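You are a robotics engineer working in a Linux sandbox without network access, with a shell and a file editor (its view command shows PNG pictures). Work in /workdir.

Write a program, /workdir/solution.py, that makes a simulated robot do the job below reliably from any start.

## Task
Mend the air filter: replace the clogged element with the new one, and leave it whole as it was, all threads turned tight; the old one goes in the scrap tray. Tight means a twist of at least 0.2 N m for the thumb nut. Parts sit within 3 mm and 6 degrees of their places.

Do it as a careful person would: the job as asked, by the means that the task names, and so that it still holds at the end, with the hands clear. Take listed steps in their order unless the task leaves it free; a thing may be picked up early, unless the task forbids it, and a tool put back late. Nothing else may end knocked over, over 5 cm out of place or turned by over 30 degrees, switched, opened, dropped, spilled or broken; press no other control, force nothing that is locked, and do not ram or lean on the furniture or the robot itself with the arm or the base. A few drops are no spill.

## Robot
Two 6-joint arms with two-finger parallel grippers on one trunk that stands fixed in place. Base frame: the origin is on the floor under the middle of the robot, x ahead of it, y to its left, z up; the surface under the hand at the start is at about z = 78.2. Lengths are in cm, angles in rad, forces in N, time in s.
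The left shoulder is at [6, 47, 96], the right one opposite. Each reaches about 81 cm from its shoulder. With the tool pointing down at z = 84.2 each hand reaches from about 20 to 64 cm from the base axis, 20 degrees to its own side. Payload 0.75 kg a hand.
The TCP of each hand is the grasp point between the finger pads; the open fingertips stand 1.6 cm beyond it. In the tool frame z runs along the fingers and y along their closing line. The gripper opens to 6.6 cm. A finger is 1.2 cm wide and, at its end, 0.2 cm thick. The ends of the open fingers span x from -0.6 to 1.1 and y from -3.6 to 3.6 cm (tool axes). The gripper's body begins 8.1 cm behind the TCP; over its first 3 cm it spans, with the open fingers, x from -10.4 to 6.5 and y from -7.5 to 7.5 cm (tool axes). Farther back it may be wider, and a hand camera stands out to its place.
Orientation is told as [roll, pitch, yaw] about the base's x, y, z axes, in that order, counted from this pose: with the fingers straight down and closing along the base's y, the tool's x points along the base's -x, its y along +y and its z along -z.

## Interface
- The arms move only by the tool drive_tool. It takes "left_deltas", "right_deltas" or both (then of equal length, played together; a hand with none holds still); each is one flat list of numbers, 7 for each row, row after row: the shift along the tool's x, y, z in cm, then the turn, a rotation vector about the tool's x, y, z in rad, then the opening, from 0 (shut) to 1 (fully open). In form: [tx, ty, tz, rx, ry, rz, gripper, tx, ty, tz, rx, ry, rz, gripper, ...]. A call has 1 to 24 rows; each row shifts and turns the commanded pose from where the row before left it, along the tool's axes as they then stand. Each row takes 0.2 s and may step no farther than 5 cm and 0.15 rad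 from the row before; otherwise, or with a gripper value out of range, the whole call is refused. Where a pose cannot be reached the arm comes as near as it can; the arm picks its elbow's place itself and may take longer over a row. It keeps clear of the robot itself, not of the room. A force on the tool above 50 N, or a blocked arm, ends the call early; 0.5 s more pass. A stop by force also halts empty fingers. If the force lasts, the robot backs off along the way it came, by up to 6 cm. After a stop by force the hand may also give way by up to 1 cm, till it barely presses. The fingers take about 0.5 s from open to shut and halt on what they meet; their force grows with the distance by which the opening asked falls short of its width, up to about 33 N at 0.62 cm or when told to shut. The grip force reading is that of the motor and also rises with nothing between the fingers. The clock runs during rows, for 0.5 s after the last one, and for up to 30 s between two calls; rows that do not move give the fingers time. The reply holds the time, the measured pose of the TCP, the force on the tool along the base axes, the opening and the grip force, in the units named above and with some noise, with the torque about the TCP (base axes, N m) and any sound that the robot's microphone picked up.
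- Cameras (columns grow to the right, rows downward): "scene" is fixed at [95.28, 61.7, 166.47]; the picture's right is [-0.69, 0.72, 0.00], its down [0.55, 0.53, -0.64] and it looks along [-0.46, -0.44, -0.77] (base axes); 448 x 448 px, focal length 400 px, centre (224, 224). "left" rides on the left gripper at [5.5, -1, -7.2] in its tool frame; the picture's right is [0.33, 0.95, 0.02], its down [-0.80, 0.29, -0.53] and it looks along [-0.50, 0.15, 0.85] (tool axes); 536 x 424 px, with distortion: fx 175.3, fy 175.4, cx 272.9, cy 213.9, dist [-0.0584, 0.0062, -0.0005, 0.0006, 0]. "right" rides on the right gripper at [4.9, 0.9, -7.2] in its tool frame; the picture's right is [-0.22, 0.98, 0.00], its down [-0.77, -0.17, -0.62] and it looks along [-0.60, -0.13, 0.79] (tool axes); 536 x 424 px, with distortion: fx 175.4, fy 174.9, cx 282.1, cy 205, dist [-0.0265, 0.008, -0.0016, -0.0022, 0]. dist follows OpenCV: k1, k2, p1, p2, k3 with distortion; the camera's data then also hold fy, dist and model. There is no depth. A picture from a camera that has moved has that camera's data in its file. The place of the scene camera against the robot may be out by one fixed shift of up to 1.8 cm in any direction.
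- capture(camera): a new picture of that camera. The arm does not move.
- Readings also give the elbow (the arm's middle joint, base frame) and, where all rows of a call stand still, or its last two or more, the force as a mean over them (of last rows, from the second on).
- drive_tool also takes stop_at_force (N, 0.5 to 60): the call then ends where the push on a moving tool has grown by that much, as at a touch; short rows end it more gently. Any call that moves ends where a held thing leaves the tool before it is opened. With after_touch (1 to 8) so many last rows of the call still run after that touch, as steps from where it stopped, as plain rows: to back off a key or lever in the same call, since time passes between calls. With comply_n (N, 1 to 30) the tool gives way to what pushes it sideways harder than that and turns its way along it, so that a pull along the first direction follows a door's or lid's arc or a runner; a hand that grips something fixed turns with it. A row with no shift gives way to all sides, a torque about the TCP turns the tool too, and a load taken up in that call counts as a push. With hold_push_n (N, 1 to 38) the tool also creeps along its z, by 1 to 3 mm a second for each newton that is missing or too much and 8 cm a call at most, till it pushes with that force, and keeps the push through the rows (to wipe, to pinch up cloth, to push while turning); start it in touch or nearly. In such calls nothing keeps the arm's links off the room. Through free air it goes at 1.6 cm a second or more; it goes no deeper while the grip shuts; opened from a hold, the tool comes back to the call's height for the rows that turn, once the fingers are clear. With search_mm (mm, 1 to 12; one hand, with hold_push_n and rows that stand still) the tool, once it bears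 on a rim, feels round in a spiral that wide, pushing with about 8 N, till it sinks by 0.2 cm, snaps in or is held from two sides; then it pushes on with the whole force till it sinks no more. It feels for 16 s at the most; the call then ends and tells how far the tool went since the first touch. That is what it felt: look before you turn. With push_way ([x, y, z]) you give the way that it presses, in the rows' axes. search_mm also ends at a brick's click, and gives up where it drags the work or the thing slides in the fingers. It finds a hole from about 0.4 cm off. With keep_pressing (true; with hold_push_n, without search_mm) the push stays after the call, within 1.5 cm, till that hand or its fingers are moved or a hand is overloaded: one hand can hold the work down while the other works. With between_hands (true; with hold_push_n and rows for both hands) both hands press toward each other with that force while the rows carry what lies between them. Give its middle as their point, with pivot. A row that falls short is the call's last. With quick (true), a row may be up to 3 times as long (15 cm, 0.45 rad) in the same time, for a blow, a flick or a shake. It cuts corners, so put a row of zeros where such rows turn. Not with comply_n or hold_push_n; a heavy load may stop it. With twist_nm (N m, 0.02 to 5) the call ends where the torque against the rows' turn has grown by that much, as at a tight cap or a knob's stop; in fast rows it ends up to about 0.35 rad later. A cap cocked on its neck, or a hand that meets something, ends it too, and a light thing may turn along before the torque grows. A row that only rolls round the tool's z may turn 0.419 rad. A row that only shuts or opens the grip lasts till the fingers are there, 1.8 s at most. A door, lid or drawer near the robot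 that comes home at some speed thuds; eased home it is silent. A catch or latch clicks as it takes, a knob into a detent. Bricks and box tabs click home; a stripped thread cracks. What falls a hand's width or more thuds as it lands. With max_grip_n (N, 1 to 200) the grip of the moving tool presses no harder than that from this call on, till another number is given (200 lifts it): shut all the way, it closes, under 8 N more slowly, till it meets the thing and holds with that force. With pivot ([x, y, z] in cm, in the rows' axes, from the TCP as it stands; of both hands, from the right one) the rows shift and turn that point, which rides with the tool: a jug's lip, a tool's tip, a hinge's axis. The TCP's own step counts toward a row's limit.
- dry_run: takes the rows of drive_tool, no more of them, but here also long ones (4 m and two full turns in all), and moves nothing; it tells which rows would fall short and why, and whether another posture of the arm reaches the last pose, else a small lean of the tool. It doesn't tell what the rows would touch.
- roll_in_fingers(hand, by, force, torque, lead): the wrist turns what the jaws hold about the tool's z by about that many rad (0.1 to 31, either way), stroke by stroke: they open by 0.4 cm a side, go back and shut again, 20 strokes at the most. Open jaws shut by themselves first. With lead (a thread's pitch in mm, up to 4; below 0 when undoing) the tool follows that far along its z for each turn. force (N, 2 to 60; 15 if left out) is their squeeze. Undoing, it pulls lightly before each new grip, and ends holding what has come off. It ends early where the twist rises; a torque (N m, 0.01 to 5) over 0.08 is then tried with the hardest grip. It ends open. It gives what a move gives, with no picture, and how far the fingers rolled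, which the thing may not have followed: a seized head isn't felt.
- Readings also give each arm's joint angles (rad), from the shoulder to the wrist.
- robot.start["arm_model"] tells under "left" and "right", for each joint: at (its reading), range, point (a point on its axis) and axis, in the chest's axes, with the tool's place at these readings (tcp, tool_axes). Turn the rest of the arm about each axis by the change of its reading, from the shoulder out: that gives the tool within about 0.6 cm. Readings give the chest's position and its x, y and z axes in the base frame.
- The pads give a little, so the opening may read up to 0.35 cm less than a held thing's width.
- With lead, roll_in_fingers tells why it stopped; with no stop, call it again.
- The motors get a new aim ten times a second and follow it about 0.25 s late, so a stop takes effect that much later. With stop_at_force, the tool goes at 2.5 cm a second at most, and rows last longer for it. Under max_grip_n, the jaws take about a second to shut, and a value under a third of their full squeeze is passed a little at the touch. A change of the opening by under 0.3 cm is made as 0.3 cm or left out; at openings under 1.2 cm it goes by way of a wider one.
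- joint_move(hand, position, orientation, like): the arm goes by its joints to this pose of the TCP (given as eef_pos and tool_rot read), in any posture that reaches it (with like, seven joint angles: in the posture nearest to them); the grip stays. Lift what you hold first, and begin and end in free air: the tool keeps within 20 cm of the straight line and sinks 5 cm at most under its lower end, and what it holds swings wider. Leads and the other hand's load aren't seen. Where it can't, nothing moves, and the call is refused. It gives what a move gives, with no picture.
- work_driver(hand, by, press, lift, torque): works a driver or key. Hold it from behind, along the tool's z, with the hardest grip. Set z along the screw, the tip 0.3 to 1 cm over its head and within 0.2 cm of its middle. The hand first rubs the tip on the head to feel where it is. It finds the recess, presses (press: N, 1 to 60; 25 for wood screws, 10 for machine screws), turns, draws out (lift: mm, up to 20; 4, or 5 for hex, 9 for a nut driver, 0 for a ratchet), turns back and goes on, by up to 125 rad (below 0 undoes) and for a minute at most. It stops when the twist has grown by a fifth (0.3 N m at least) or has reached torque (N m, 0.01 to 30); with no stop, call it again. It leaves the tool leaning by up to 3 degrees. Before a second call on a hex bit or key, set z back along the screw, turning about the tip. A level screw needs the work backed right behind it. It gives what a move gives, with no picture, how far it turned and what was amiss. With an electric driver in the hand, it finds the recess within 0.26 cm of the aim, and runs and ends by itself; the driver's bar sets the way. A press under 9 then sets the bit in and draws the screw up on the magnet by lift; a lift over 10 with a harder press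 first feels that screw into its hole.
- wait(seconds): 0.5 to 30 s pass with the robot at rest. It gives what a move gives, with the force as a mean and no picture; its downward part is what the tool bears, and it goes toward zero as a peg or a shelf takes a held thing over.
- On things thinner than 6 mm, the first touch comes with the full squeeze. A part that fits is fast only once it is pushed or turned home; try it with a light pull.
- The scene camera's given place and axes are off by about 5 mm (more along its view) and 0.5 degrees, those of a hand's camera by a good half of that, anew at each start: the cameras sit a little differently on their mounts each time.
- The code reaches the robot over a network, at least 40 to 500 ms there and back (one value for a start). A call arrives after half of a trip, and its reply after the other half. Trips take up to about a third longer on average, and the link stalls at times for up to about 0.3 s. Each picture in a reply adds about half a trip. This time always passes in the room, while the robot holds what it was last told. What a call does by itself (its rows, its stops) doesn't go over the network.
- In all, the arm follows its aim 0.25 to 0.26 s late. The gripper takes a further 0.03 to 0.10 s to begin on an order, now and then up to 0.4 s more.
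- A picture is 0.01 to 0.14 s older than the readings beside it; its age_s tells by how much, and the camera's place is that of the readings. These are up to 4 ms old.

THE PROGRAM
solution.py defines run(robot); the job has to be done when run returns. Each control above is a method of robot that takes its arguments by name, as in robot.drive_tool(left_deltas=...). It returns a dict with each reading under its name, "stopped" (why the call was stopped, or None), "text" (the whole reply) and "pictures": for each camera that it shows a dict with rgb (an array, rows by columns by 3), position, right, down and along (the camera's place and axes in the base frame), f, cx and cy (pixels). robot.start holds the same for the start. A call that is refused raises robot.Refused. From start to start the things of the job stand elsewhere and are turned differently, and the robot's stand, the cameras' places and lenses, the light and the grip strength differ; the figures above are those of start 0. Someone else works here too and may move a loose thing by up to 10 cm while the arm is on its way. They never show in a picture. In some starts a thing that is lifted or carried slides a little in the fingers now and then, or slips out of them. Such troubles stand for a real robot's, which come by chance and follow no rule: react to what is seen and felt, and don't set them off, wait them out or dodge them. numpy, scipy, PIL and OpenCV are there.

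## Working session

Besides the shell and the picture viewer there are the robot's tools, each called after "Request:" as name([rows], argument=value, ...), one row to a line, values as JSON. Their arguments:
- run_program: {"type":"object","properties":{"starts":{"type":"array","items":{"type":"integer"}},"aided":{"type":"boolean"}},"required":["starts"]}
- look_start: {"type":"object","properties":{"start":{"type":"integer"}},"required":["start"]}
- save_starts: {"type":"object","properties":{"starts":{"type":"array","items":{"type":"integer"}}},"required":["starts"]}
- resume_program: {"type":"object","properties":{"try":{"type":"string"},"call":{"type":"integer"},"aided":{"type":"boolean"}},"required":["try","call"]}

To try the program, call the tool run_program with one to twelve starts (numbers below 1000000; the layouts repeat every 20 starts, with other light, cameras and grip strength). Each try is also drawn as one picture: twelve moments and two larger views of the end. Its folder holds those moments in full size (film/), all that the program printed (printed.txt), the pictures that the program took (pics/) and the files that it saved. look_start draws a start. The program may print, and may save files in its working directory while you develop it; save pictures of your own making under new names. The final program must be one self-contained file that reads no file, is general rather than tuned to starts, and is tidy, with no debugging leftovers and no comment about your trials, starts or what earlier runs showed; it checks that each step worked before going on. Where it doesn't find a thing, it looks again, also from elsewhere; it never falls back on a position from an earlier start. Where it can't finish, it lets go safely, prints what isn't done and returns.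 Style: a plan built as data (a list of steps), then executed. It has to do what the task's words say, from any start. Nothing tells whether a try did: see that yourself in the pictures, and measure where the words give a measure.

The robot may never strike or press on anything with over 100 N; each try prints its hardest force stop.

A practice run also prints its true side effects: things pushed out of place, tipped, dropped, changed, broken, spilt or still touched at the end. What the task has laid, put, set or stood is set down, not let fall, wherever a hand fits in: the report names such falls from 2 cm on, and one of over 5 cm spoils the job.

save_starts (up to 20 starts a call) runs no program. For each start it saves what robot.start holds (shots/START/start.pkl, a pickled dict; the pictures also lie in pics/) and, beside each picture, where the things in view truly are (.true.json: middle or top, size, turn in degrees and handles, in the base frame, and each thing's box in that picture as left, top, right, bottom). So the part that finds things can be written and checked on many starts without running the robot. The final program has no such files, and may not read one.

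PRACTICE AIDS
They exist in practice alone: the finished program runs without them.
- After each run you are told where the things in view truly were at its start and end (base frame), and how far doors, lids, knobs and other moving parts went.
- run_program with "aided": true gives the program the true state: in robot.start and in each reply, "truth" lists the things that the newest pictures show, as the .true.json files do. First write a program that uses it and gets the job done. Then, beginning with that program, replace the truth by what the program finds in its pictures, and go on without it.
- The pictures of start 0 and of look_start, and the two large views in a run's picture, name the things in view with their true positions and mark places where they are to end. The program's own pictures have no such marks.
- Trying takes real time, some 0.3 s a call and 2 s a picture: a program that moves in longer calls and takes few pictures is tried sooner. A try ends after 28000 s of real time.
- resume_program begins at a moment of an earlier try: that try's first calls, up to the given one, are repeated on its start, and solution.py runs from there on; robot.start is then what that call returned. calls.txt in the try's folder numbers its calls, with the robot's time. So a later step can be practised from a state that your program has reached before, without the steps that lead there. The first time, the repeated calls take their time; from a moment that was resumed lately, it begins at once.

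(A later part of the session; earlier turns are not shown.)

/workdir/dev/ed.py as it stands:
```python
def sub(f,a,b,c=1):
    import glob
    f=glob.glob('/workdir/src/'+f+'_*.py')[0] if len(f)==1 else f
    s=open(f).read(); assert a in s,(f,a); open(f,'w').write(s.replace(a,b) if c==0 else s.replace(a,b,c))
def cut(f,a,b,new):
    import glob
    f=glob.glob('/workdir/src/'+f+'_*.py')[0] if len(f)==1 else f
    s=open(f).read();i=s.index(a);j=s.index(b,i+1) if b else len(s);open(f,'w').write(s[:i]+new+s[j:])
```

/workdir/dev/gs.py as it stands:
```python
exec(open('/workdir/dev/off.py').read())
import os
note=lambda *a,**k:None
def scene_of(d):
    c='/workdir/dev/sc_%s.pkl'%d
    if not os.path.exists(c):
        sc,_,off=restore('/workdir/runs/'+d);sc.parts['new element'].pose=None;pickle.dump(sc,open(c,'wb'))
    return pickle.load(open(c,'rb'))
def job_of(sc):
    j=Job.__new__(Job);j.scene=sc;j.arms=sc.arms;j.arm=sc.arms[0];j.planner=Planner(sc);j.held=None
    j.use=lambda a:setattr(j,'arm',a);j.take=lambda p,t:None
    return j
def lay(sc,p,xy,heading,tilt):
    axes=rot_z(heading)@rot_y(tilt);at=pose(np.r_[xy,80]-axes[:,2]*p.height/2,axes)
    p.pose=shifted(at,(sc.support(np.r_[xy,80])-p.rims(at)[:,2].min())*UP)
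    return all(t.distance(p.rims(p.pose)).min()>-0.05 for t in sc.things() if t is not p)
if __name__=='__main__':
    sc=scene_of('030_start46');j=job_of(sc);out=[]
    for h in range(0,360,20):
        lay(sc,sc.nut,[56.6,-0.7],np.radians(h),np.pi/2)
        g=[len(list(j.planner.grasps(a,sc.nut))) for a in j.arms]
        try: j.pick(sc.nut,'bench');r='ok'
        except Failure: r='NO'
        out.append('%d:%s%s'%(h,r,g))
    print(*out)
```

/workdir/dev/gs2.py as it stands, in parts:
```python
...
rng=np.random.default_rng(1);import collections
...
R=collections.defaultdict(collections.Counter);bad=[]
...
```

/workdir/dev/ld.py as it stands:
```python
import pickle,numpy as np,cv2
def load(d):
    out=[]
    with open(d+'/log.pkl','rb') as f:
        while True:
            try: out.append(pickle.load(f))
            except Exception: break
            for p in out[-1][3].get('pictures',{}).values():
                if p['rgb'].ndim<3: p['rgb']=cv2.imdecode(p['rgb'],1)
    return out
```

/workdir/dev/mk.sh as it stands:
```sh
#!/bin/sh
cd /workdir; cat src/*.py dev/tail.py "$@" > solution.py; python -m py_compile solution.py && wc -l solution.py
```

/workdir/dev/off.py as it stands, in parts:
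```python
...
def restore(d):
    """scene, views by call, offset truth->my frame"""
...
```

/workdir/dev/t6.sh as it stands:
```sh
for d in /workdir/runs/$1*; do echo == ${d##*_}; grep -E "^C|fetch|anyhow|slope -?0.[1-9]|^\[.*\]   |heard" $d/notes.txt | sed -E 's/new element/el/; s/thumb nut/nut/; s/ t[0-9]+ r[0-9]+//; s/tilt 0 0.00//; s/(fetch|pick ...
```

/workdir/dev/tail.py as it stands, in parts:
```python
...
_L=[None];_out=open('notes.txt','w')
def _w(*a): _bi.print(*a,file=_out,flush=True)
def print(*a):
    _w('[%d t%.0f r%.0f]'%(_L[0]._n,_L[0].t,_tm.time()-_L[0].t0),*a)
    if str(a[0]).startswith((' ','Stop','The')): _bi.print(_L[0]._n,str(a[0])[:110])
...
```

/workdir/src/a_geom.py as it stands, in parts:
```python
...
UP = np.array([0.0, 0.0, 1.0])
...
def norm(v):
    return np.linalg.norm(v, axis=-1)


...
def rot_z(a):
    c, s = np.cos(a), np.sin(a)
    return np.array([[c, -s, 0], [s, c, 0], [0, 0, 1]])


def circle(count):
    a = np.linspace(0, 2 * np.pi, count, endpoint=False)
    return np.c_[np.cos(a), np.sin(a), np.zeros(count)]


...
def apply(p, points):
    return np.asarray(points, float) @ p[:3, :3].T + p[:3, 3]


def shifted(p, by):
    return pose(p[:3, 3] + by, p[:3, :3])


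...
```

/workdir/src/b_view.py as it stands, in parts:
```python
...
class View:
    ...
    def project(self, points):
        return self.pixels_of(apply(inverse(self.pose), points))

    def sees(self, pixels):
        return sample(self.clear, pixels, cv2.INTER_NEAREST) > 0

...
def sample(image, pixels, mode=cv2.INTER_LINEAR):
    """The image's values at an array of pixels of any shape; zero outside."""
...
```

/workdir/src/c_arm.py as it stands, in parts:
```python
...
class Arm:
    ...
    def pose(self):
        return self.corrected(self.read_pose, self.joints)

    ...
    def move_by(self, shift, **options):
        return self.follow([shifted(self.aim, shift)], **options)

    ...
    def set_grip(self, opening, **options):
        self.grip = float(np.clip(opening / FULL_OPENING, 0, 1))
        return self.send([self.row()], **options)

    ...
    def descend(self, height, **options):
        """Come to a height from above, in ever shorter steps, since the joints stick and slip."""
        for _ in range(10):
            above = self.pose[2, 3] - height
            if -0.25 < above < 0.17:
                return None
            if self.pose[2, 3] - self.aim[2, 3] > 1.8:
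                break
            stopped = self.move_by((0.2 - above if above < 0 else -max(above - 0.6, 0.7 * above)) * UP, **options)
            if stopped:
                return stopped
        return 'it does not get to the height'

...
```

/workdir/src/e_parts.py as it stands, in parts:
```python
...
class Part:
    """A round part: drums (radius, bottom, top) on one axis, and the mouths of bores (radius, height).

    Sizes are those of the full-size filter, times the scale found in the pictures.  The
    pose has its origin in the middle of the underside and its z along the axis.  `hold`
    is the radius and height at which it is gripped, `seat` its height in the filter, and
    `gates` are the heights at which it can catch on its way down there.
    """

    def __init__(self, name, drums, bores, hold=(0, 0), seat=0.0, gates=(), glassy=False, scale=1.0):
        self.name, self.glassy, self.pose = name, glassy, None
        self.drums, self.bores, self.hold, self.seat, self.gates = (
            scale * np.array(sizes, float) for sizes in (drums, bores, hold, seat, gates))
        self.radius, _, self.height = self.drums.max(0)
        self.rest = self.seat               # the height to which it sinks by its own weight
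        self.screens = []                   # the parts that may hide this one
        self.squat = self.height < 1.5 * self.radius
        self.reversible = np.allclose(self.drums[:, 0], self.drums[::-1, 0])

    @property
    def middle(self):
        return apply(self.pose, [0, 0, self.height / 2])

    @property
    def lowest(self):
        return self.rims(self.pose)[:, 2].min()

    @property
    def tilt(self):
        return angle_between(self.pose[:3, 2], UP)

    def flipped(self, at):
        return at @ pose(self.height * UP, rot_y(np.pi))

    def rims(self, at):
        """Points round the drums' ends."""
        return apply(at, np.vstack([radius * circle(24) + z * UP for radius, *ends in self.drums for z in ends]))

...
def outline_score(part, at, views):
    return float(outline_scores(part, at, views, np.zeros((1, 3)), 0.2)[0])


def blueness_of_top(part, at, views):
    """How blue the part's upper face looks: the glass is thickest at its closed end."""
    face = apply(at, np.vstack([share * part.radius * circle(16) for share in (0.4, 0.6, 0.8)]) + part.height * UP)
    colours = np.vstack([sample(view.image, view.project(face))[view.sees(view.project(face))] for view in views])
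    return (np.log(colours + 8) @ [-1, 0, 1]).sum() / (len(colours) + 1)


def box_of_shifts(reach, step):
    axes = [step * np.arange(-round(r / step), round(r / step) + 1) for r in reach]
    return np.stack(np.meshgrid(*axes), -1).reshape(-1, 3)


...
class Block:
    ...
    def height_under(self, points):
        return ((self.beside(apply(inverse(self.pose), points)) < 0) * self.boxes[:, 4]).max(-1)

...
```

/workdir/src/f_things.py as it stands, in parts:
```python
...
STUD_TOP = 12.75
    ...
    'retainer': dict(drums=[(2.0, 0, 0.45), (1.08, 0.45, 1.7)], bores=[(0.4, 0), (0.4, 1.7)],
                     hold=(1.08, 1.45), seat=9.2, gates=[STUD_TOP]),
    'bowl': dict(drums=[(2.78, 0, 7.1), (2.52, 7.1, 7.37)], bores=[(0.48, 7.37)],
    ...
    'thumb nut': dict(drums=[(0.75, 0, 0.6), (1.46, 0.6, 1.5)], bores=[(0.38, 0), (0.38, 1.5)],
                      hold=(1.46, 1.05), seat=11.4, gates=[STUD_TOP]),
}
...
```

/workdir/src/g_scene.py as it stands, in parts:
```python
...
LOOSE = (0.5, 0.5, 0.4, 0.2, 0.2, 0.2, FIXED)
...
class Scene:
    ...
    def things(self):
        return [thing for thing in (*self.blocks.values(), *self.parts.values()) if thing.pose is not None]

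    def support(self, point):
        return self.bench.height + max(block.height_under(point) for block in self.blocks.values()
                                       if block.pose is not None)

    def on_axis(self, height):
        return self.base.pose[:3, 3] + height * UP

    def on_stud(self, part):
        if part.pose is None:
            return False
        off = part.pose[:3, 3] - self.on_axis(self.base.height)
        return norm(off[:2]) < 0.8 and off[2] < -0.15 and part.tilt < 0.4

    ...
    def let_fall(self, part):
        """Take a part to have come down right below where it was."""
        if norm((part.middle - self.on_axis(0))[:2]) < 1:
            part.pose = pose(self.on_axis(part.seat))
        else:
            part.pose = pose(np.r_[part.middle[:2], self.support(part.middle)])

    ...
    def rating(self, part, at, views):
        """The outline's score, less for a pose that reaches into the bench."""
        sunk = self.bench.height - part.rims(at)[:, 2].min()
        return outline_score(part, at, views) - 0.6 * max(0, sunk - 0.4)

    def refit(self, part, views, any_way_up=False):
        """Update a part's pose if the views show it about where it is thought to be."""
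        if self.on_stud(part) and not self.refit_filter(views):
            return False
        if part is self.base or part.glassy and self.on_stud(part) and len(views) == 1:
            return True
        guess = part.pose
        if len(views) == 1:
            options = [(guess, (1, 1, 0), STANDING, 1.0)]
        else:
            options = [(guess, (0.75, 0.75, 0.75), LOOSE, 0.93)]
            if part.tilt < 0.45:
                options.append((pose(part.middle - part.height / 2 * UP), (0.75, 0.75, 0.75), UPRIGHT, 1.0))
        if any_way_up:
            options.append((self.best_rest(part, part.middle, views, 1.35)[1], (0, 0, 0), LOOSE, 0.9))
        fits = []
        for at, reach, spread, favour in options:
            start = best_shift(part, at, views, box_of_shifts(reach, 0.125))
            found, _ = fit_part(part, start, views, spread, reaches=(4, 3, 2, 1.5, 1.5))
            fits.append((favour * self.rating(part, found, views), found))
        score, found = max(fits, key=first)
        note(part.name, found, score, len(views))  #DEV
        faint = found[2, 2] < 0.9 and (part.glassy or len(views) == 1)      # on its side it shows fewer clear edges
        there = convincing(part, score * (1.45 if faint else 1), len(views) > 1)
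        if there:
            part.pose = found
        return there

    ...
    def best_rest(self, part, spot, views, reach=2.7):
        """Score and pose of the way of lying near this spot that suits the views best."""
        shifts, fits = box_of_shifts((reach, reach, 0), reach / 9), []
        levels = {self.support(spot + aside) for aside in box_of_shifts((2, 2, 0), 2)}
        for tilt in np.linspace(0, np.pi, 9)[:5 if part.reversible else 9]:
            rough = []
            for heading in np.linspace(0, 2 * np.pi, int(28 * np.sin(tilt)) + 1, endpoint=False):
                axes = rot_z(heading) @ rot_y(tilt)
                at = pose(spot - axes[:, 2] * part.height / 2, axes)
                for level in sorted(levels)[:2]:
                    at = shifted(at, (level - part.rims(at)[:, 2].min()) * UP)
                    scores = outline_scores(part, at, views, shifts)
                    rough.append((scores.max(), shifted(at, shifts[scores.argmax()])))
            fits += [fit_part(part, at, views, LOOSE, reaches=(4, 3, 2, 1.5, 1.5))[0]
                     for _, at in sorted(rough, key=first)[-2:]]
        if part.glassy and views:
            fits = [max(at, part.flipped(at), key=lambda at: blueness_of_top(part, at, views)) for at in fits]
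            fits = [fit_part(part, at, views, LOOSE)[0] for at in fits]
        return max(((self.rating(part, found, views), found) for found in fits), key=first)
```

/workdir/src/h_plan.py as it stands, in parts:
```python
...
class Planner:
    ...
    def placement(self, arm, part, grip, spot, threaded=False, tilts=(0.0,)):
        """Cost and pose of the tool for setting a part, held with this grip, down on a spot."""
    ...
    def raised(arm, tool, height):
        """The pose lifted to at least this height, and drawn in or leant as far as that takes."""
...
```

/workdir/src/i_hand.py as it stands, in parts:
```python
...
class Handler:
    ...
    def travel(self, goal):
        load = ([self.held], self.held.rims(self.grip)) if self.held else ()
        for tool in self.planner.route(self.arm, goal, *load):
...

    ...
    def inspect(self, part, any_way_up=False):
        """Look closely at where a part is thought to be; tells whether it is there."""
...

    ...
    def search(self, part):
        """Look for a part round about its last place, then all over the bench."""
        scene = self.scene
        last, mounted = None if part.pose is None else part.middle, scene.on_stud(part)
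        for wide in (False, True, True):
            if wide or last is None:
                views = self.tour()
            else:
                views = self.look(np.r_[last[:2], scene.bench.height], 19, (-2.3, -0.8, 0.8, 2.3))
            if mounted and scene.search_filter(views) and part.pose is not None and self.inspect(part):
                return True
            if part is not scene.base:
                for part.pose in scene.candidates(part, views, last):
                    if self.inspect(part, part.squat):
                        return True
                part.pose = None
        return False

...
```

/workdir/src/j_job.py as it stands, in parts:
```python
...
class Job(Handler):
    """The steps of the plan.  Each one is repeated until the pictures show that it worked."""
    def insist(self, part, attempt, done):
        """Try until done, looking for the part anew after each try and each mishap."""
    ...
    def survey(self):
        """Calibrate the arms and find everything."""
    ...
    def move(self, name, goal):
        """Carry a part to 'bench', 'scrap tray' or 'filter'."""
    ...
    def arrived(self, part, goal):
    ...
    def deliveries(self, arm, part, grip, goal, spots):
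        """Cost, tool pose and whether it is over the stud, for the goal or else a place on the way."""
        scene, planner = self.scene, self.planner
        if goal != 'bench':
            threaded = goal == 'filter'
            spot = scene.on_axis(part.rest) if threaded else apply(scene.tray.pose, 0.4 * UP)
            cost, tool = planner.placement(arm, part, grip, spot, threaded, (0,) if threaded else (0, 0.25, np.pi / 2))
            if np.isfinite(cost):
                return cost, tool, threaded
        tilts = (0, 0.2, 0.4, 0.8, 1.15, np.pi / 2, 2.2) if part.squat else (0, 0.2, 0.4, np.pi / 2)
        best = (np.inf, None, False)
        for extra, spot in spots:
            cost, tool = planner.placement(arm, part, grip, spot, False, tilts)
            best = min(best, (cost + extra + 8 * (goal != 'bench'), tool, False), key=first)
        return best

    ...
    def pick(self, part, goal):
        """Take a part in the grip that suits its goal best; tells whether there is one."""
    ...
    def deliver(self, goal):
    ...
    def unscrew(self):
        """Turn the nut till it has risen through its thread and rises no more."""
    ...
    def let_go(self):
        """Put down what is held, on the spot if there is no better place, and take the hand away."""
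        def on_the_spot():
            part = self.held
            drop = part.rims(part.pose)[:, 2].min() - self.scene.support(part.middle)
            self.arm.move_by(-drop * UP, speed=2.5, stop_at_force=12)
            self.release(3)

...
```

```bash
cd /workdir/dev && cat > e_next.py <<'EOF'
from ed import *
sub('e','''    pose has its origin in the middle of the underside and its z along the axis.  `hold`
    is the radius and height at which it is gripped, `seat` its height in the filter, and
    `gates` are the heights at which it can catch on its way down there.
    """

    def __init__(self, name, drums, bores, hold=(0, 0), seat=0.0, gates=(), glassy=False, scale=1.0):
        self.name, self.glassy, self.pose = name, glassy, None
        self.drums, self.bores, self.hold, self.seat, self.gates = (
            scale * np.array(sizes, float) for sizes in (drums, bores, hold, seat, gates))
''','''    pose has its origin in the middle of the underside and its z along the axis.  `handle`
    is the radius and height at which it is gripped, `seat` its height in the filter, and
    `gates` are the heights at which it can catch on its way down there.  `hues` are the
    least and the most red-green and green-blue of a part that has a colour of its own.
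    """

    def __init__(self, name, drums, bores, handle=(0, 0), seat=0.0, gates=(), hues=None, glassy=False, scale=1.0):
        self.name, self.hues, self.glassy, self.pose = name, hues, glassy, None
        self.drums, self.bores, self.handle, self.seat, self.gates = (
            scale * np.array(sizes, float) for sizes in (drums, bores, handle, seat, gates))
''')
sub('e','''    def flipped(self, at):''','''    @property
    def hold(self):
        """Radius and height at which to grip the part now: by its widest drum if that covers the handle."""
        radius, bottom, top = max(self.drums, key=first)
        return (radius, (bottom + top) / 2) if self.squat and self.tilt > 1 else self.handle

    def flipped(self, at):''')
sub('f',"hold=","handle=",0)
sub('f',"seat=9.2, gates=[STUD_TOP])","seat=9.2, gates=[STUD_TOP], hues=[(0.38, 0.15), (1.3, 1.5)])")
sub('f',"seat=11.4, gates=[STUD_TOP])","seat=11.4, gates=[STUD_TOP], hues=[(0.0, 0.35), (0.47, 2.0)])")
cut('e',"def blueness_of_top(","def box_of_shifts(",'''def hues_at(points, views):
    """Red-green and green-blue of these points, wherever the views show them."""
    colours = [sample(view.image, view.project(points))[view.sees(view.project(points))] for view in views]
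    return -np.diff(np.log(np.vstack(colours + [np.zeros((0, 3))]) + 8))


def blueness_of_top(part, at, views):
    """How blue the part's upper face looks: the glass is thickest at its closed end."""
    face = np.vstack([share * part.radius * circle(16) for share in (0.4, 0.6, 0.8)]) + part.height * UP
    hues = hues_at(apply(at, face), views)
    return -hues.sum() / (len(hues) + 1)


def share_in_colour(part, at, views):
    """How much of the part shows its own colour."""
    hues = hues_at(0.7 * part.rims(at) + 0.3 * apply(at, part.height / 2 * UP), views)
    return ((part.hues[0] < hues) & (hues < part.hues[1])).all(1).sum() / (len(hues) + 1)


''')
sub('g','''        """The outline's score, less for a pose that reaches into the bench."""
        sunk = self.bench.height - part.rims(at)[:, 2].min()
        return outline_score(part, at, views) - 0.6 * max(0, sunk - 0.4)
''','''        """The outline's score, less for the wrong colour and for a pose that reaches into the bench."""
        sunk = self.bench.height - part.rims(at)[:, 2].min()
        colour = share_in_colour(part, at, views) - 0.65 if part.hues else 0
        return outline_score(part, at, views) + 0.2 * colour - 0.6 * max(0, sunk - 0.4)
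''')
sub('c','''        for _ in range(10):
            above = self.pose[2, 3] - height
''','''        gain, step = 1.0, 0.0
        for _ in range(12):
            above = self.pose[2, 3] - height
''')
sub('c','''            stopped = self.move_by((0.2 - above if above < 0 else -max(above - 0.6, 0.7 * above)) * UP, **options)
''','''            if above * step > 0:
                gain = max(0.4, 0.7 * gain)
            step = gain * (0.2 - above if above < 0 else -max(above - 0.6, 0.7 * above))
            stopped = self.move_by(step * UP, **options)
''')
sub('j',"        tilts = (0, 0.2, 0.4, 0.8, 1.15, np.pi / 2, 2.2) if part.squat else (0, 0.2, 0.4, np.pi / 2)\n","        tilts = sorted((0, 0.2, 0.4, np.pi / 2, np.pi) + ((0.6, 0.8, 1.15, 2.2, 2.7) if part.squat else ()))\n")
EOF
python e_next.py; cat > fp2.py <<'EOF'
exec(open('/workdir/dev/off.py').read())
import collections
S=[];note=lambda n,at,s=0,tag='':S.append((s,at))
sc,V,off=restore('/workdir/runs/033_start103');rng=np.random.default_rng(0);R=collections.defaultdict(list)
calls=sorted(V)
def pair(n): i=max(k for k,c in enumerate(calls) if c<=n);return [V[calls[i-1]],V[calls[i]]]
p=sc.nut
for n,xy in [(283,(46.5,15.6)),(289,(46.5,15.6)),(275,(45.7,-3.2)),(356,(48.8,-6.8)),(372,(41,9)),(439,(48.9,-6.8)),(455,(41.2,9.5))]:
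    p.pose=pose(np.r_[xy,79.5]);sc.refit(p,pair(n),True);print(n,'%.2f share %.2f'%(S[-1][0],share_in_colour(p,S[-1][1],pair(n))),end=' | ')
    for name in ('thumb nut','retainer'):
        q=sc.parts[name];keep=q.pose
        for k in range(5):
            q.pose=pose(np.r_[xy,79.5]+5.5*rot_z(rng.uniform(0,6.28))[:,0])
            if norm((q.middle-sc.on_axis(0))[:2])>8.5 and norm(q.middle[:2]-[46.5,15.6])>4.5: sc.refit(q,pair(n),True);R[name].append(S[-1][0])
        q.pose=keep
for k,v in R.items(): print(k,len(v),np.sort(v)[[len(v)//2,-3,-2,-1]])
EOF
python fp2.py; cd ..; python dev/gs2.py | sed -n '5,8p'
```

```text
283 0.40 share 0.99 | 289 0.42 share 0.99 | 275 0.21 share 0.00 | 356 0.21 share 0.16 | 372 0.36 share 0.16 | 439 0.21 share 0.05 | 455 0.30 share 0.38 | thumb nut 23 [0.06 0.2  0.21 0.24]
retainer 24 [0.07 0.17 0.19 0.31]Traceback (most recent call last):
  File "/workdir/dev/gs2.py", line 15, in <module>
    res='ok' if any(next(j.planner.grasps(a,p),None) for a in j.arms) else 'rough' if hasattr(j.planner,'any_grasp') and any(np.isfinite(j.planner.any_grasp(a,p)[0]) for a in j.arms) else 'NO'
                ~~~^^^^^^^^^^^^^^^^^^^^^^^^^^^^^^^^^^^^^^^^^^^^^^^^^^
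  File "/workdir/dev/gs2.py", line 15, in <genexpr>
    res='ok' if any(next(j.planner.grasps(a,p),None) for a in j.arms) else 'rough' if hasattr(j.planner,'any_grasp') and any(np.isfinite(j.planner.any_grasp(a,p)[0]) for a in j.arms) else 'NO'
                    ~~~~^^^^^^^^^^^^^^^^^^^^^^^^^^^^
  File "/workdir/src/h_plan.py", line 78, in grasps
    tool, short = self.pinching(part, apply(at, part.hold[1] * UP), hand, 2 * part.hold[0])
                                                ^^^^^^^^^
  File "/workdir/src/e_parts.py", line 39, in hold
    return (radius, (bottom + top) / 2) if self.squat and self.tilt > 1 else self.handle
                                                                             ^^^^^^^^^^^
AttributeError: 'Part' object has no attribute 'handle'
```

```bash
cd /workdir && rm -f dev/sc_*.pkl && cat > dev/x7.py <<'EOF'
def _run(robot):
    j=Job(robot);j.survey();sc=j.scene;pl=j.planner;rng=np.random.default_rng(int(sc.scale*1e5))
    def drop(name,tilt):
        p=sc.parts[name]
        def f():
            if tilt: j.deliveries=lambda arm,part,grip,goal,spots:min([(*pl.placement(arm,part,grip,s,False,(tilt,)),False) for e,s in spots],key=first)
            try:
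                if not j.pick(p,'bench'): return
                if tilt: return j.deliver('bench')
            finally: j.__dict__.pop('deliveries',0)
            t=shifted(j.arm.pose,sc.on_axis(15.5)+rng.uniform(1,7)*rot_z(rng.uniform(0,6.28))[:,0]-p.middle)
            j.travel(pl.raised(j.arm,t,t[2,3]));j.held=None;j.arm.set_grip(6);sc.let_fall(p);j.arm.move_by(UP)
        j.insist(p,f,lambda:True);_w('C laid',name,'%.2f'%p.tilt,np.round((p.middle-sc.on_axis(0))[:2]))
        if not j.arrived(p,'bench'): j.move(name,'bench')
        _w('C done',name)
    j.unscrew()
    try:
        for k in range(3): drop('thumb nut',0)
        j.move('bowl','bench')
        for t in (np.pi/2,0,np.pi/2,0): drop('retainer',t)
    except DeadEnd as e: print('  DEAD %s'%e)
    j.let_go()
def print(*a): _w('[%d t%.0f r%.0f]'%(_L[0]._n,_L[0].t,_tm.time()-_L[0].t0),*a)
EOF
dev/mk.sh dev/x7.py
```

```text
2056 solution.py
```

Request:
run_program(starts=[106,105,103,101,100,102], aided=true)

```text
start 106: the program ran to its end; ended at 2087 s after 1446 calls; force stops 0; side effects: none; picture: runs/034_start106/film.png
truly, at the start (base frame, cm): air filter base middle [46.5, 6.6, 84.5], turned -63.0 degrees; new element middle [48.4, 24.0, 81.8], turned -82.0 degrees; element retainer middle [46.5, 6.6, 88.1], turned -63.0 degrees; filter bowl middle [46.5, 6.6, 85.8], turned -63.0 degrees; thumb nut middle [46.5, 6.6, 90.2], turned -63.0 degrees; clogged element middle [46.5, 6.6, 84.8], turned -63.0 degrees; scrap top [49.2, -16.4, 78.7], turned -77.0 degrees; scrap tray middle [49.2, -16.4, 79.7], turned -77.0 degrees; spares board middle [48.4, 22.9, 78.8], turned -86.0 degrees; air filter leaflet middle [41.3, 58.1, 92.4], turned -79.0 degrees; used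 cotton swab middle [67.9, 28.1, 78.5], turned -77.0 degrees
truly, at the end (base frame, cm): air filter base middle [46.2, 7.1, 84.5], turned -61.0 degrees; new element middle [48.4, 24.0, 81.8], turned -82.0 degrees; element retainer middle [46.2, 7.0, 88.1], turned -61.0 degrees; filter bowl middle [46.2, 7.0, 85.8], turned -49.0 degrees; thumb nut middle [45.5, 5.4, 90.2], turned -56.0 degrees; clogged element middle [46.2, 7.0, 84.8], turned -61.0 degrees; scrap top [49.2, -16.4, 78.7], turned -77.0 degrees; air filter leaflet middle [41.3, 58.1, 92.4], turned -79.0 degrees; spares board middle [48.4, 22.9, 78.8], turned -86.0 degrees; scrap tray middle [49.2, -16.4, 79.7], turned -77.0 degrees
truly, parts that move: airbrush needle stop turns from 0 (shut) to 360 (open) degrees: 0 at the start, 0 to 0 on the way, 0 at the end; airbrush air button slides from 0 (shut) to 2 (open) mm: -0 at the start, -0 to -0 on the way, -0 at the end

start 105: the program ran to its end; ended at 1041 s after 739 calls; force stops 0; side effects: af keeper on the floor; air hose was pushed out of place; picture: runs/034_start105/film.png
truly, at the start (base frame, cm): air filter base middle [34.3, 11.6, 84.6], turned -112.0 degrees; new element middle [42.0, 24.1, 81.9], turned 45.0 degrees; element retainer middle [34.3, 11.6, 88.1], turned -112.0 degrees; filter bowl middle [34.3, 11.6, 85.9], turned -112.0 degrees; thumb nut middle [34.3, 11.6, 90.2], turned -86.0 degrees; clogged element middle [34.3, 11.6, 84.8], turned -112.0 degrees; scrap top [41.4, -13.0, 79.0], turned -83.0 degrees; scrap tray middle [41.4, -13.0, 80.2], turned -83.0 degrees; spares board middle [39.6, 26.9, 79.1], turned -98.0 degrees; airbrush needle stop middle [56.0, -27.4, 79.2], turned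 to 0.0 degrees (shut 0.0, open 360.0)
truly, at the end (base frame, cm): air filter base middle [34.3, 11.6, 84.6], turned -112.0 degrees; new element middle [42.0, 24.1, 81.9], turned 45.0 degrees; filter bowl middle [48.1, 11.8, 82.1], turned 91.0 degrees; thumb nut middle [28.6, 0.4, 79.3], turned 89.0 degrees; clogged element middle [34.3, 11.6, 84.8], turned -112.0 degrees; scrap top [39.7, -13.0, 79.0], turned -72.0 degrees; air filter leaflet middle [42.5, 57.6, 92.2], turned -102.0 degrees; spares board middle [39.6, 26.9, 79.1], turned -98.0 degrees; scrap tray middle [39.7, -13.0, 80.2], turned -72.0 degrees
truly, parts that move: airbrush needle stop turns from 0 (shut) to 360 (open) degrees: 0 at the start, 0 to 0 on the way, 0 at the end; airbrush air button slides from 0 (shut) to 2 (open) mm: -0 at the start, -0 to -0 on the way, -0 at the end; paint mixer shaft turns from 0 (shut) to 360 (open) degrees: -0 at the start, -0 to -0 on the way, -0 at the end; airbrush paint lever turns from 0 (shut) to 22 (open) degrees: -0 at the start, -0 to -0 on the way, -0 at the end

start 103: the program ran to its end; ended at 1798 s after 1048 calls; force stops 0; side effects: af nut was dropped, not set down; picture: runs/034_start103/film.png
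truly, at the start (base frame, cm): air filter base middle [37.9, 10.4, 84.7], turned -27.0 degrees; new element middle [39.0, 32.8, 82.0], turned 95.0 degrees; element retainer middle [37.9, 10.4, 88.2], turned -27.0 degrees; filter bowl middle [37.9, 10.4, 86.0], turned -27.0 degrees; thumb nut middle [37.9, 10.4, 90.2], turned -27.0 degrees; clogged element middle [37.9, 10.4, 84.9], turned -27.0 degrees; scrap top [41.9, -10.1, 79.1], turned -99.0 degrees; scrap tray middle [41.9, -10.1, 80.2], turned -99.0 degrees; spares board middle [35.5, 31.7, 79.1], turned -75.0 degrees
truly, at the end (base frame, cm): air filter base middle [37.8, 10.5, 84.7], turned -26.0 degrees; new element middle [39.0, 32.8, 82.0], turned 95.0 degrees; element retainer middle [55.3, 18.7, 79.5], turned -93.0 degrees; filter bowl middle [48.7, 26.2, 82.2], turned -2.0 degrees; thumb nut middle [46.9, 17.8, 79.4], turned 2.0 degrees; clogged element middle [37.8, 10.5, 84.9], turned -26.0 degrees; scrap top [41.9, -10.1, 79.1], turned -99.0 degrees; spares board middle [35.5, 31.7, 79.1], turned -75.0 degrees; air filter leaflet middle [42.1, 65.3, 91.8], turned -78.0 degrees; scrap tray middle [41.9, -10.1, 80.2], turned -99.0 degrees
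truly, parts that move: airbrush needle stop turns from 0 (shut) to 360 (open) degrees: 0 at the start, 0 to 0 on the way, 0 at the end; airbrush air button slides from 0 (shut) to 2 (open) mm: -0 at the start, -0 to -0 on the way, -0 at the end

start 101: the program ran to its end; ended at 1171 s after 913 calls; force stops 0; side effects: af nut was dropped, not set down; picture: runs/034_start101/film.png
truly, at the start (base frame, cm): air filter base middle [39.5, -9.3, 84.4], turned -46.0 degrees; new element middle [46.9, 15.7, 81.8], turned -92.0 degrees; element retainer middle [39.5, -9.3, 87.9], turned -46.0 degrees; filter bowl middle [39.5, -9.3, 85.6], turned -46.0 degrees; thumb nut middle [39.5, -9.3, 89.9], turned -110.0 degrees; clogged element middle [39.5, -9.3, 84.6], turned -46.0 degrees; scrap top [41.0, -37.0, 78.8], turned -74.0 degrees; spares board middle [46.7, 12.9, 78.8], turned -145.0 degrees; scrap tray middle [41.0, -37.0, 80.0], turned -74.0 degrees; air hose middle [66.7, -2.3, 79.2]; used cotton swab middle [67.2, 6.5, 78.6], turned -93.0 degrees; airbrush needle stop middle [57.7, -41.8, 78.9], turned to 0.0 degrees (shut 0.0, open 360.0); air filter leaflet middle [46.9, 45.3, 92.6], turned -94.0 degrees; airbrush middle [56.3, -48.2, 79.2], turned -91.0 degrees
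truly, at the end (base frame, cm): air filter base middle [39.5, -9.3, 84.4], turned -46.0 degrees; element retainer middle [36.7, 3.5, 79.2], turned -161.0 degrees; filter bowl middle [49.2, -18.9, 81.9], turned 152.0 degrees; thumb nut middle [41.1, -22.0, 79.1], turned -165.0 degrees; clogged element middle [39.5, -9.3, 84.6], turned -46.0 degrees; scrap top [42.0, -38.8, 78.8], turned -71.0 degrees; air filter leaflet middle [46.9, 45.3, 92.6], turned -94.0 degrees; scrap tray middle [42.0, -38.8, 80.0], turned -71.0 degrees; airbrush needle stop middle [57.7, -41.8, 78.9], turned to 0.0 degrees (shut 0.0, open 360.0)
truly, parts that move: airbrush needle stop turns from 0 (shut) to 360 (open) degrees: 0 at the start, 0 to 0 on the way, 0 at the end; airbrush air button slides from 0 (shut) to 2 (open) mm: -0 at the start, -0 to -0 on the way, -0 at the end; airbrush paint lever turns from 0 (shut) to 22 (open) degrees: -0 at the start, -0 to -0 on the way, -0 at the end; paint mixer shaft turns from 0 (shut) to 360 (open) degrees: -0 at the start, -0 to -0 on the way, -0 at the end

start 100: the program ran to its end; ended at 1383 s after 740 calls; force stops 0; side effects: none; picture: runs/034_start100/film.png
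truly, at the start (base frame, cm): air filter base middle [46.9, -10.9, 84.3], turned -80.0 degrees; new element middle [37.7, 13.9, 81.6], turned -164.0 degrees; element retainer middle [46.9, -10.9, 87.9], turned -80.0 degrees; filter bowl middle [46.9, -10.9, 85.6], turned -80.0 degrees; thumb nut middle [46.9, -10.9, 89.9], turned -80.0 degrees; clogged element middle [46.9, -10.9, 84.6], turned -80.0 degrees; scrap top [41.7, -28.2, 78.6], turned -126.0 degrees; spares board middle [35.7, 16.1, 78.7], turned -92.0 degrees; scrap tray middle [41.7, -28.2, 79.6], turned -126.0 degrees
truly, at the end (base frame, cm): air filter base middle [46.5, -11.2, 84.3], turned -75.0 degrees; new element middle [37.7, 13.9, 81.6], turned -164.0 degrees; element retainer middle [46.5, -11.2, 87.9], turned -75.0 degrees; filter bowl middle [46.6, -11.2, 85.6], turned -75.0 degrees; thumb nut middle [47.1, -13.4, 89.9], turned -90.0 degrees; clogged element middle [46.6, -11.2, 84.6], turned -75.0 degrees; scrap top [41.7, -28.2, 78.6], turned -126.0 degrees; air filter leaflet middle [38.8, 49.0, 91.4], turned -94.0 degrees; scrap tray middle [41.7, -28.2, 79.6], turned -126.0 degrees; spares board middle [35.7, 16.1, 78.7], turned -92.0 degrees
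truly, parts that move: airbrush needle stop turns from 0 (shut) to 360 (open) degrees: 0 at the start, 0 to 0 on the way, 0 at the end; paint mixer shaft turns from 0 (shut) to 360 (open) degrees: -0 at the start, -0 to -0 on the way, -0 at the end; airbrush air button slides from 0 (shut) to 2 (open) mm: -0 at the start, -0 to -0 on the way, -0 at the end

start 102: the program ran to its end; ended at 2019 s after 1185 calls; force stops 0; side effects: af keeper was dropped, not set down; picture: runs/034_start102/film.png
truly, at the start (base frame, cm): air filter base middle [42.3, 2.9, 83.7], turned -104.0 degrees; new element middle [41.7, 21.7, 81.0], turned -153.0 degrees; element retainer middle [42.3, 2.9, 87.3], turned -104.0 degrees; filter bowl middle [42.3, 2.9, 85.0], turned -104.0 degrees; thumb nut middle [42.3, 2.9, 89.4], turned -104.0 degrees; clogged element middle [42.3, 2.9, 84.0], turned -104.0 degrees; scrap top [44.9, -18.4, 77.9], turned -98.0 degrees; spares board middle [40.1, 19.7, 78.0], turned -89.0 degrees; scrap tray middle [44.9, -18.4, 79.0], turned -98.0 degrees; air filter leaflet middle [41.4, 50.5, 91.0], turned -81.0 degrees; used cotton swab middle [62.8, 17.1, 77.7], turned -84.0 degrees
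truly, at the end (base frame, cm): air filter base middle [42.1, 3.1, 83.7], turned -102.0 degrees; new element middle [39.1, 20.3, 81.0], turned -149.0 degrees; element retainer middle [32.9, -6.8, 78.3], turned -128.0 degrees; filter bowl middle [51.3, 15.9, 81.1], turned -49.0 degrees; thumb nut middle [29.7, -17.3, 78.2], turned 40.0 degrees; clogged element middle [42.2, 3.2, 84.0], turned -103.0 degrees; scrap top [44.9, -18.4, 77.9], turned -98.0 degrees; air filter leaflet middle [41.4, 50.5, 91.0], turned -81.0 degrees; spares board middle [39.9, 20.1, 78.0], turned -87.0 degrees; scrap tray middle [44.9, -18.4, 79.0], turned -98.0 degrees
truly, parts that move: airbrush needle stop turns from 0 (shut) to 360 (open) degrees: 0 at the start, 0 to 0 on the way, 0 at the end; airbrush air button slides from 0 (shut) to 2 (open) mm: -0 at the start, -0 to -0 on the way, -0 at the end
```

```bash
cd /workdir && sh dev/t6.sh 034
```

```text
== start100
C laid nut 1.61 [10. 0.]; 227 fetch right tilt 43 3.24 ; 238 anyhow [ 4.32 2.74 -0.05] ;
 [273 drive_tool] heard: thud;C laid nut 3.10 [-10. -4.];
C laid nut 1.61 [-3. -0.];[537] no hand gets at the nut;[733] DEAD the nut is nowhere to be seen;
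== start101
 [186 drive_tool] heard: thud;C laid nut 0.13 [-10. 7.];
 [226 drive_tool] heard: thud;C laid nut 0.00 [-2. -1.];[234] no hand gets at the nut;
C laid nut 1.55 [ -2. -20.]; 310 fetch right tilt 0 1.28 ; 328 anyhow [ 4.21 2.81 -0.15] ;
C laid retainer 3.14 [ 13. -21.]; 513 pick left slope 0.21 tilt 39 11.46 ;
 [580 drive_tool] heard: thud;C laid retainer 0.00 [-7. 7.];
C laid retainer 3.13 [-2. 15.];
 [752 drive_tool] heard: thud;C laid retainer 3.13 [-2. 6.];

== start102
C laid nut 0.00 [19. 15.];
C laid nut 1.59 [ 2. -5.]; 361 fetch right tilt 26 4.19 ; 371 anyhow [4.33 2.93 0. ] ;
 [436 drive_tool] heard: thud;C laid nut 0.00 [-13. -20.];
C laid retainer 3.13 [-12. 3.];
 [705 drive_tool] heard: thud;C laid retainer 3.12 [ 4. 13.];[801] the retainer is not where it was;
C laid retainer 3.13 [-12. 10.];
C laid retainer 0.00 [ -9. -10.];

== start103
 [210 drive_tool] heard: thud;C laid nut 0.00 [-2. 5.]; 236 fetch left tilt 9 6.53 ; 243 anyhow [4.03 2.75 0. ] ;
 [278 drive_tool] heard: thud;C laid nut 0.80 [4. 4.]; 307 fetch left tilt 26 5.77 ; 316 anyhow [ 4.02 2.72 -0.05] ;
 [350 joint_move] heard: thud | stopped (left hand): the held thing left the tool; the com;[350] the left arm stopped: stopped (left hand): the held thing left the tool; the command;[352] the nut slipped out of the fingers;C laid nut 0.00 [9. 7.];
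C laid retainer 3.12 [-2. 12.];
 [565 drive_tool] heard: thud;C laid retainer 0.00 [12. -1.];
C laid retainer 3.12 [-2. 12.];[680] the retainer is not where it was;[699] the retainer is not where it was; 716 pick left slope -0.11 tilt 28 10.26 ;
C laid retainer 2.21 [-1. 5.]; 811 fetch left tilt 34 2.20 ; 819 anyhow [5.3 3.13 0.7 ] ;[822] the left arm stopped: stopped (left hand): the held thing left the tool; the command;[824] the retainer slipped out of the fingers; 861 fetch left tilt 34 3.26 ; 872 anyhow [5.2 3.29 0. ] ;

== start105
 [179 drive_tool] heard: thud;C laid nut 0.44 [6. 5.];
 [251 drive_tool] heard: thud;C laid nut 0.00 [ 22. -18.];
[362] the right arm stopped: out of reach;C laid nut 0.00 [ -6. -11.];
C laid retainer 3.14 [ -5. -28.];
 [571 drive_tool] heard: thud; [572 drive_tool] heard: thud;[731] DEAD the retainer is nowhere to be seen;
== start106
 [214 drive_tool] heard: thud;C laid nut 1.52 [7. 2.]; 245 fetch left tilt 26 4.83 ; 258 anyhow [4.4 2.88 0. ] ; 297 pick left slope -0.13 tilt 10 7.33 ;
 [357 drive_tool] heard: thud;C laid nut 0.00 [-1. -5.];
C laid nut 1.08 [-5. -2.];[538] the fingers missed the nut;[662] the left arm stopped: it does not get to the height;[782] the fingers missed the nut;[878] no hand gets at the nut;[915] no hand gets at the nut;[933] no hand gets at the nut;[1123] no hand gets at the nut;[1177] the nut is not where it was;[1278] no hand gets at the nut;[1327] the fingers missed the nut;[1439] DEAD too many tries with the nut;
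```

```bash
cd /workdir/dev && cat > e_next.py <<'EOF'
from ed import *
cut('g',"    def support(","    def on_axis(",'''    def support(self, part, point):
        """The height of what a part would rest on there."""
        tops = [self.bench.height + block.height_under(point) for block in self.things() if isinstance(block, Block)]
        stack = [other for other in self.parts.values() if other not in (part, self.base) and self.on_stud(other)]
        return max(tops + [other.pose[2, 3] + other.height for other in stack
                           if norm((point - other.middle)[:2]) < other.radius])

''')
sub('g',"self.support(part.middle)","self.support(part, part.middle)")
sub('g',"self.support(spot + aside)","self.support(part, spot + aside)")
sub('g',"for level in sorted(levels)[:2]:","for level in sorted(levels, key=lambda z: abs(z + part.height / 2 + 0.5 - spot[2]))[:2]:")
sub('g',"""            options.append((self.best_rest(part, part.middle, views, 1.35)[1], (0, 0, 0), LOOSE, 0.9))
""","""            _, lying = self.best_rest(part, part.middle, views, 2.7 if self.on_stud(part) else 1.35)
            options.append((lying, (0, 0, 0), LOOSE, 0.9))
""")
sub('j',"self.scene.support(part.middle)","self.scene.support(part, part.middle)")
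sub('i','''        """Look for a part round about its last place, then all over the bench."""
        scene = self.scene
        last, mounted = None if part.pose is None else part.middle, scene.on_stud(part)
''','''        """Look for a part on top of the filter, round about its last place, then all over the bench."""
        scene = self.scene
        last, mounted = None if part.pose is None else part.middle, scene.on_stud(part)
        if part.squat:
            part.pose = pose(np.r_[scene.on_axis(0)[:2], scene.support(part, scene.on_axis(0))])
            if self.inspect(part, True):
                return True
''')
EOF
python e_next.py; sed -i 's/sc.support(np.r_/sc.support(p,np.r_/' gs.py
python - <<'EOF'
s=open('/workdir/dev/x7.py').read()
s=s.replace("sc.on_axis(15.5)+rng.uniform(1,7)*","sc.on_axis(14)+rng.uniform(1.2,2)*").replace("for t in (np.pi/2,0,np.pi/2,0): drop('retainer',t)","drop('retainer',0);drop('clogged element',0);drop('bowl',0)").replace("range(3): drop","range(2): drop")
s=s.replace("-p.middle)\n","-p.middle+(0 if p.squat else p.height/2*UP+[0,2.5,0]))\n")
open('/workdir/dev/x8.py','w').write(s)
EOF
cd ..; dev/mk.sh dev/x8.py
```

```text
2064 solution.py
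```

Request:
run_program(starts=[106,100,103,107], aided=true)

```text
start 106: the program ran to its end; ended at 706 s after 595 calls; force stops 0; side effects: none; picture: runs/035_start106/film.png
truly, at the start (base frame, cm): air filter base middle [46.5, 6.6, 84.5], turned -63.0 degrees; new element middle [48.4, 24.0, 81.8], turned -82.0 degrees; element retainer middle [46.5, 6.6, 88.1], turned -63.0 degrees; filter bowl middle [46.5, 6.6, 85.8], turned -63.0 degrees; thumb nut middle [46.5, 6.6, 90.2], turned -63.0 degrees; clogged element middle [46.5, 6.6, 84.8], turned -63.0 degrees; scrap top [49.2, -16.4, 78.7], turned -77.0 degrees; scrap tray middle [49.2, -16.4, 79.7], turned -77.0 degrees; spares board middle [48.4, 22.9, 78.8], turned -86.0 degrees; air filter leaflet middle [41.3, 58.1, 92.4], turned -79.0 degrees; used cotton swab middle [67.9, 28.1, 78.5], turned -77.0 degrees
truly, at the end (base frame, cm): 
truly, parts that move: airbrush needle stop turns from 0 (shut) to 360 (open) degrees: 0 at the start, 0 to 0 on the way, 0 at the end; airbrush air button slides from 0 (shut) to 2 (open) mm: -0 at the start, -0 to -0 on the way, -0 at the end

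start 100: the program ran to its end; ended at 1277 s after 707 calls; force stops 0; side effects: none; picture: runs/035_start100/film.png
truly, at the start (base frame, cm): air filter base middle [46.9, -10.9, 84.3], turned -80.0 degrees; new element middle [37.7, 13.9, 81.6], turned -164.0 degrees; element retainer middle [46.9, -10.9, 87.9], turned -80.0 degrees; filter bowl middle [46.9, -10.9, 85.6], turned -80.0 degrees; thumb nut middle [46.9, -10.9, 89.9], turned -80.0 degrees; clogged element middle [46.9, -10.9, 84.6], turned -80.0 degrees; scrap top [41.7, -28.2, 78.6], turned -126.0 degrees; spares board middle [35.7, 16.1, 78.7], turned -92.0 degrees; scrap tray middle [41.7, -28.2, 79.6], turned -126.0 degrees
truly, at the end (base frame, cm): 
truly, parts that move: airbrush needle stop turns from 0 (shut) to 360 (open) degrees: 0 at the start, 0 to 0 on the way, 0 at the end; airbrush air button slides from 0 (shut) to 2 (open) mm: -0 at the start, -0 to -0 on the way, -0 at the end

start 103: the program ran to its end; ended at 886 s after 530 calls; force stops 0; side effects: af keeper on the floor; picture: runs/035_start103/film.png
truly, at the start (base frame, cm): air filter base middle [37.9, 10.4, 84.7], turned -27.0 degrees; new element middle [39.0, 32.8, 82.0], turned 95.0 degrees; element retainer middle [37.9, 10.4, 88.2], turned -27.0 degrees; filter bowl middle [37.9, 10.4, 86.0], turned -27.0 degrees; thumb nut middle [37.9, 10.4, 90.2], turned -27.0 degrees; clogged element middle [37.9, 10.4, 84.9], turned -27.0 degrees; scrap top [41.9, -10.1, 79.1], turned -99.0 degrees; scrap tray middle [41.9, -10.1, 80.2], turned -99.0 degrees; spares board middle [35.5, 31.7, 79.1], turned -75.0 degrees
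truly, at the end (base frame, cm): air filter base middle [37.9, 10.4, 84.7], turned -27.0 degrees; new element middle [39.0, 32.8, 82.0], turned 95.0 degrees; element retainer middle [10.1, 13.4, 5.9], turned 100.0 degrees; filter bowl middle [44.6, 22.1, 82.2], turned 5.0 degrees; thumb nut middle [49.8, 15.0, 79.4], turned 155.0 degrees; clogged element middle [37.9, 10.4, 84.9], turned -27.0 degrees; scrap top [41.9, -10.1, 79.1], turned -99.0 degrees; spares board middle [35.5, 31.7, 79.1], turned -75.0 degrees; air filter leaflet middle [42.1, 65.3, 91.8], turned -78.0 degrees; scrap tray middle [41.9, -10.1, 80.2], turned -99.0 degrees
truly, parts that move: airbrush needle stop turns from 0 (shut) to 360 (open) degrees: 0 at the start, 0 to 0 on the way, 0 at the end; airbrush air button slides from 0 (shut) to 2 (open) mm: -0 at the start, -0 to -0 on the way, -0 at the end

start 107: the program ran to its end; ended at 885 s after 614 calls; force stops 0; side effects: af nut on the floor; picture: runs/035_start107/film.png
truly, at the start (base frame, cm): air filter base middle [47.9, 5.2, 83.4], turned -78.0 degrees; new element middle [58.1, 25.4, 80.6], turned -155.0 degrees; element retainer middle [47.9, 5.2, 87.1], turned -78.0 degrees; filter bowl middle [47.9, 5.2, 84.8], turned -78.0 degrees; thumb nut middle [47.9, 5.2, 89.4], turned 27.0 degrees; clogged element middle [47.9, 5.2, 83.7], turned -78.0 degrees; scrap top [48.3, -22.5, 77.5], turned -100.0 degrees; scrap tray middle [48.3, -22.5, 78.6], turned -100.0 degrees; spares board middle [59.9, 27.2, 77.6], turned -103.0 degrees; airbrush needle stop middle [61.3, -29.8, 77.7], turned to 0.0 degrees (shut 0.0, open 360.0)
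truly, at the end (base frame, cm): air filter base middle [45.9, 6.8, 83.4], turned -84.0 degrees; new element middle [58.1, 25.4, 80.6], turned -155.0 degrees; element retainer middle [45.8, 6.8, 87.1], turned -84.0 degrees; filter bowl middle [45.8, 6.9, 84.8], turned -70.0 degrees; clogged element middle [45.9, 6.8, 83.7], turned -84.0 degrees; scrap top [48.3, -22.5, 77.5], turned -100.0 degrees; scrap tray middle [48.3, -22.5, 78.6], turned -100.0 degrees
truly, parts that move: airbrush needle stop turns from 0 (shut) to 360 (open) degrees: 0 at the start, 0 to 0 on the way, 0 at the end
```

```bash
cd /workdir && sh dev/t6.sh 035; grep -l Traceback runs/035*/notes.txt
```

```text
== start100
C laid nut 0.00 [1. 2.];
 [252 joint_move] heard: thud | stopped (right hand): the held thing left the tool; the co;[252] the right arm stopped: stopped (right hand): the held thing left the tool; the comma;[254] the nut slipped out of the fingers;C laid nut 0.00 [-7. 5.];
C laid retainer 3.10 [-0. -0.];[374] no hand gets at the retainer;[395] no hand gets at the retainer;
C laid clogged element 1.57 [ 8. 19.];
[699] DEAD the bowl is nowhere to be seen;
== start103
C laid nut 0.00 [1. 2.];
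C laid nut 0.00 [-2. 0.];
 [341 drive_tool] heard: thud;C laid retainer 2.72 [ 0. -0.];[355] no hand gets at the retainer;[370] no hand gets at the retainer;[391] no hand gets at the retainer;[406] no hand gets at the retainer;[421] no hand gets at the retainer;[436] no hand gets at the retainer;[451] no hand gets at the retainer;[466] no hand gets at the retainer;[487] no hand gets at the retainer;[502] no hand gets at the retainer;[523] DEAD too many tries with the retainer;
== start106
C laid nut 0.00 [ 1. -2.];
 [268 drive_tool] heard: thud;C laid nut 0.00 [ 0. -6.]; 302 fetch right tilt 17 7.15 ; 313 anyhow [4.19 2.92 0. ] ;
C laid retainer 2.74 [ 0. -0.];[402] no hand gets at the retainer;[423] no hand gets at the retainer;[444] no hand gets at the retainer;[459] no hand gets at the retainer;[480] no hand gets at the retainer;[501] no hand gets at the retainer;[516] no hand gets at the retainer;[531] no hand gets at the retainer;[552] no hand gets at the retainer;[567] no hand gets at the retainer;[588] DEAD too many tries with the retainer;
== start107
C laid nut 0.00 [-0. 13.];
 [250 drive_tool] heard: thud;C laid nut 1.42 [-0. 4.]; 356 fetch left tilt 34 4.61 ;[361] the nut is not where it was; 377 fetch left tilt 43 4.98 ;[382] the nut is not where it was; 398 fetch left tilt 34 4.51 ;[403] the nut is not where it was;[606] DEAD the nut is nowhere to be seen;
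```

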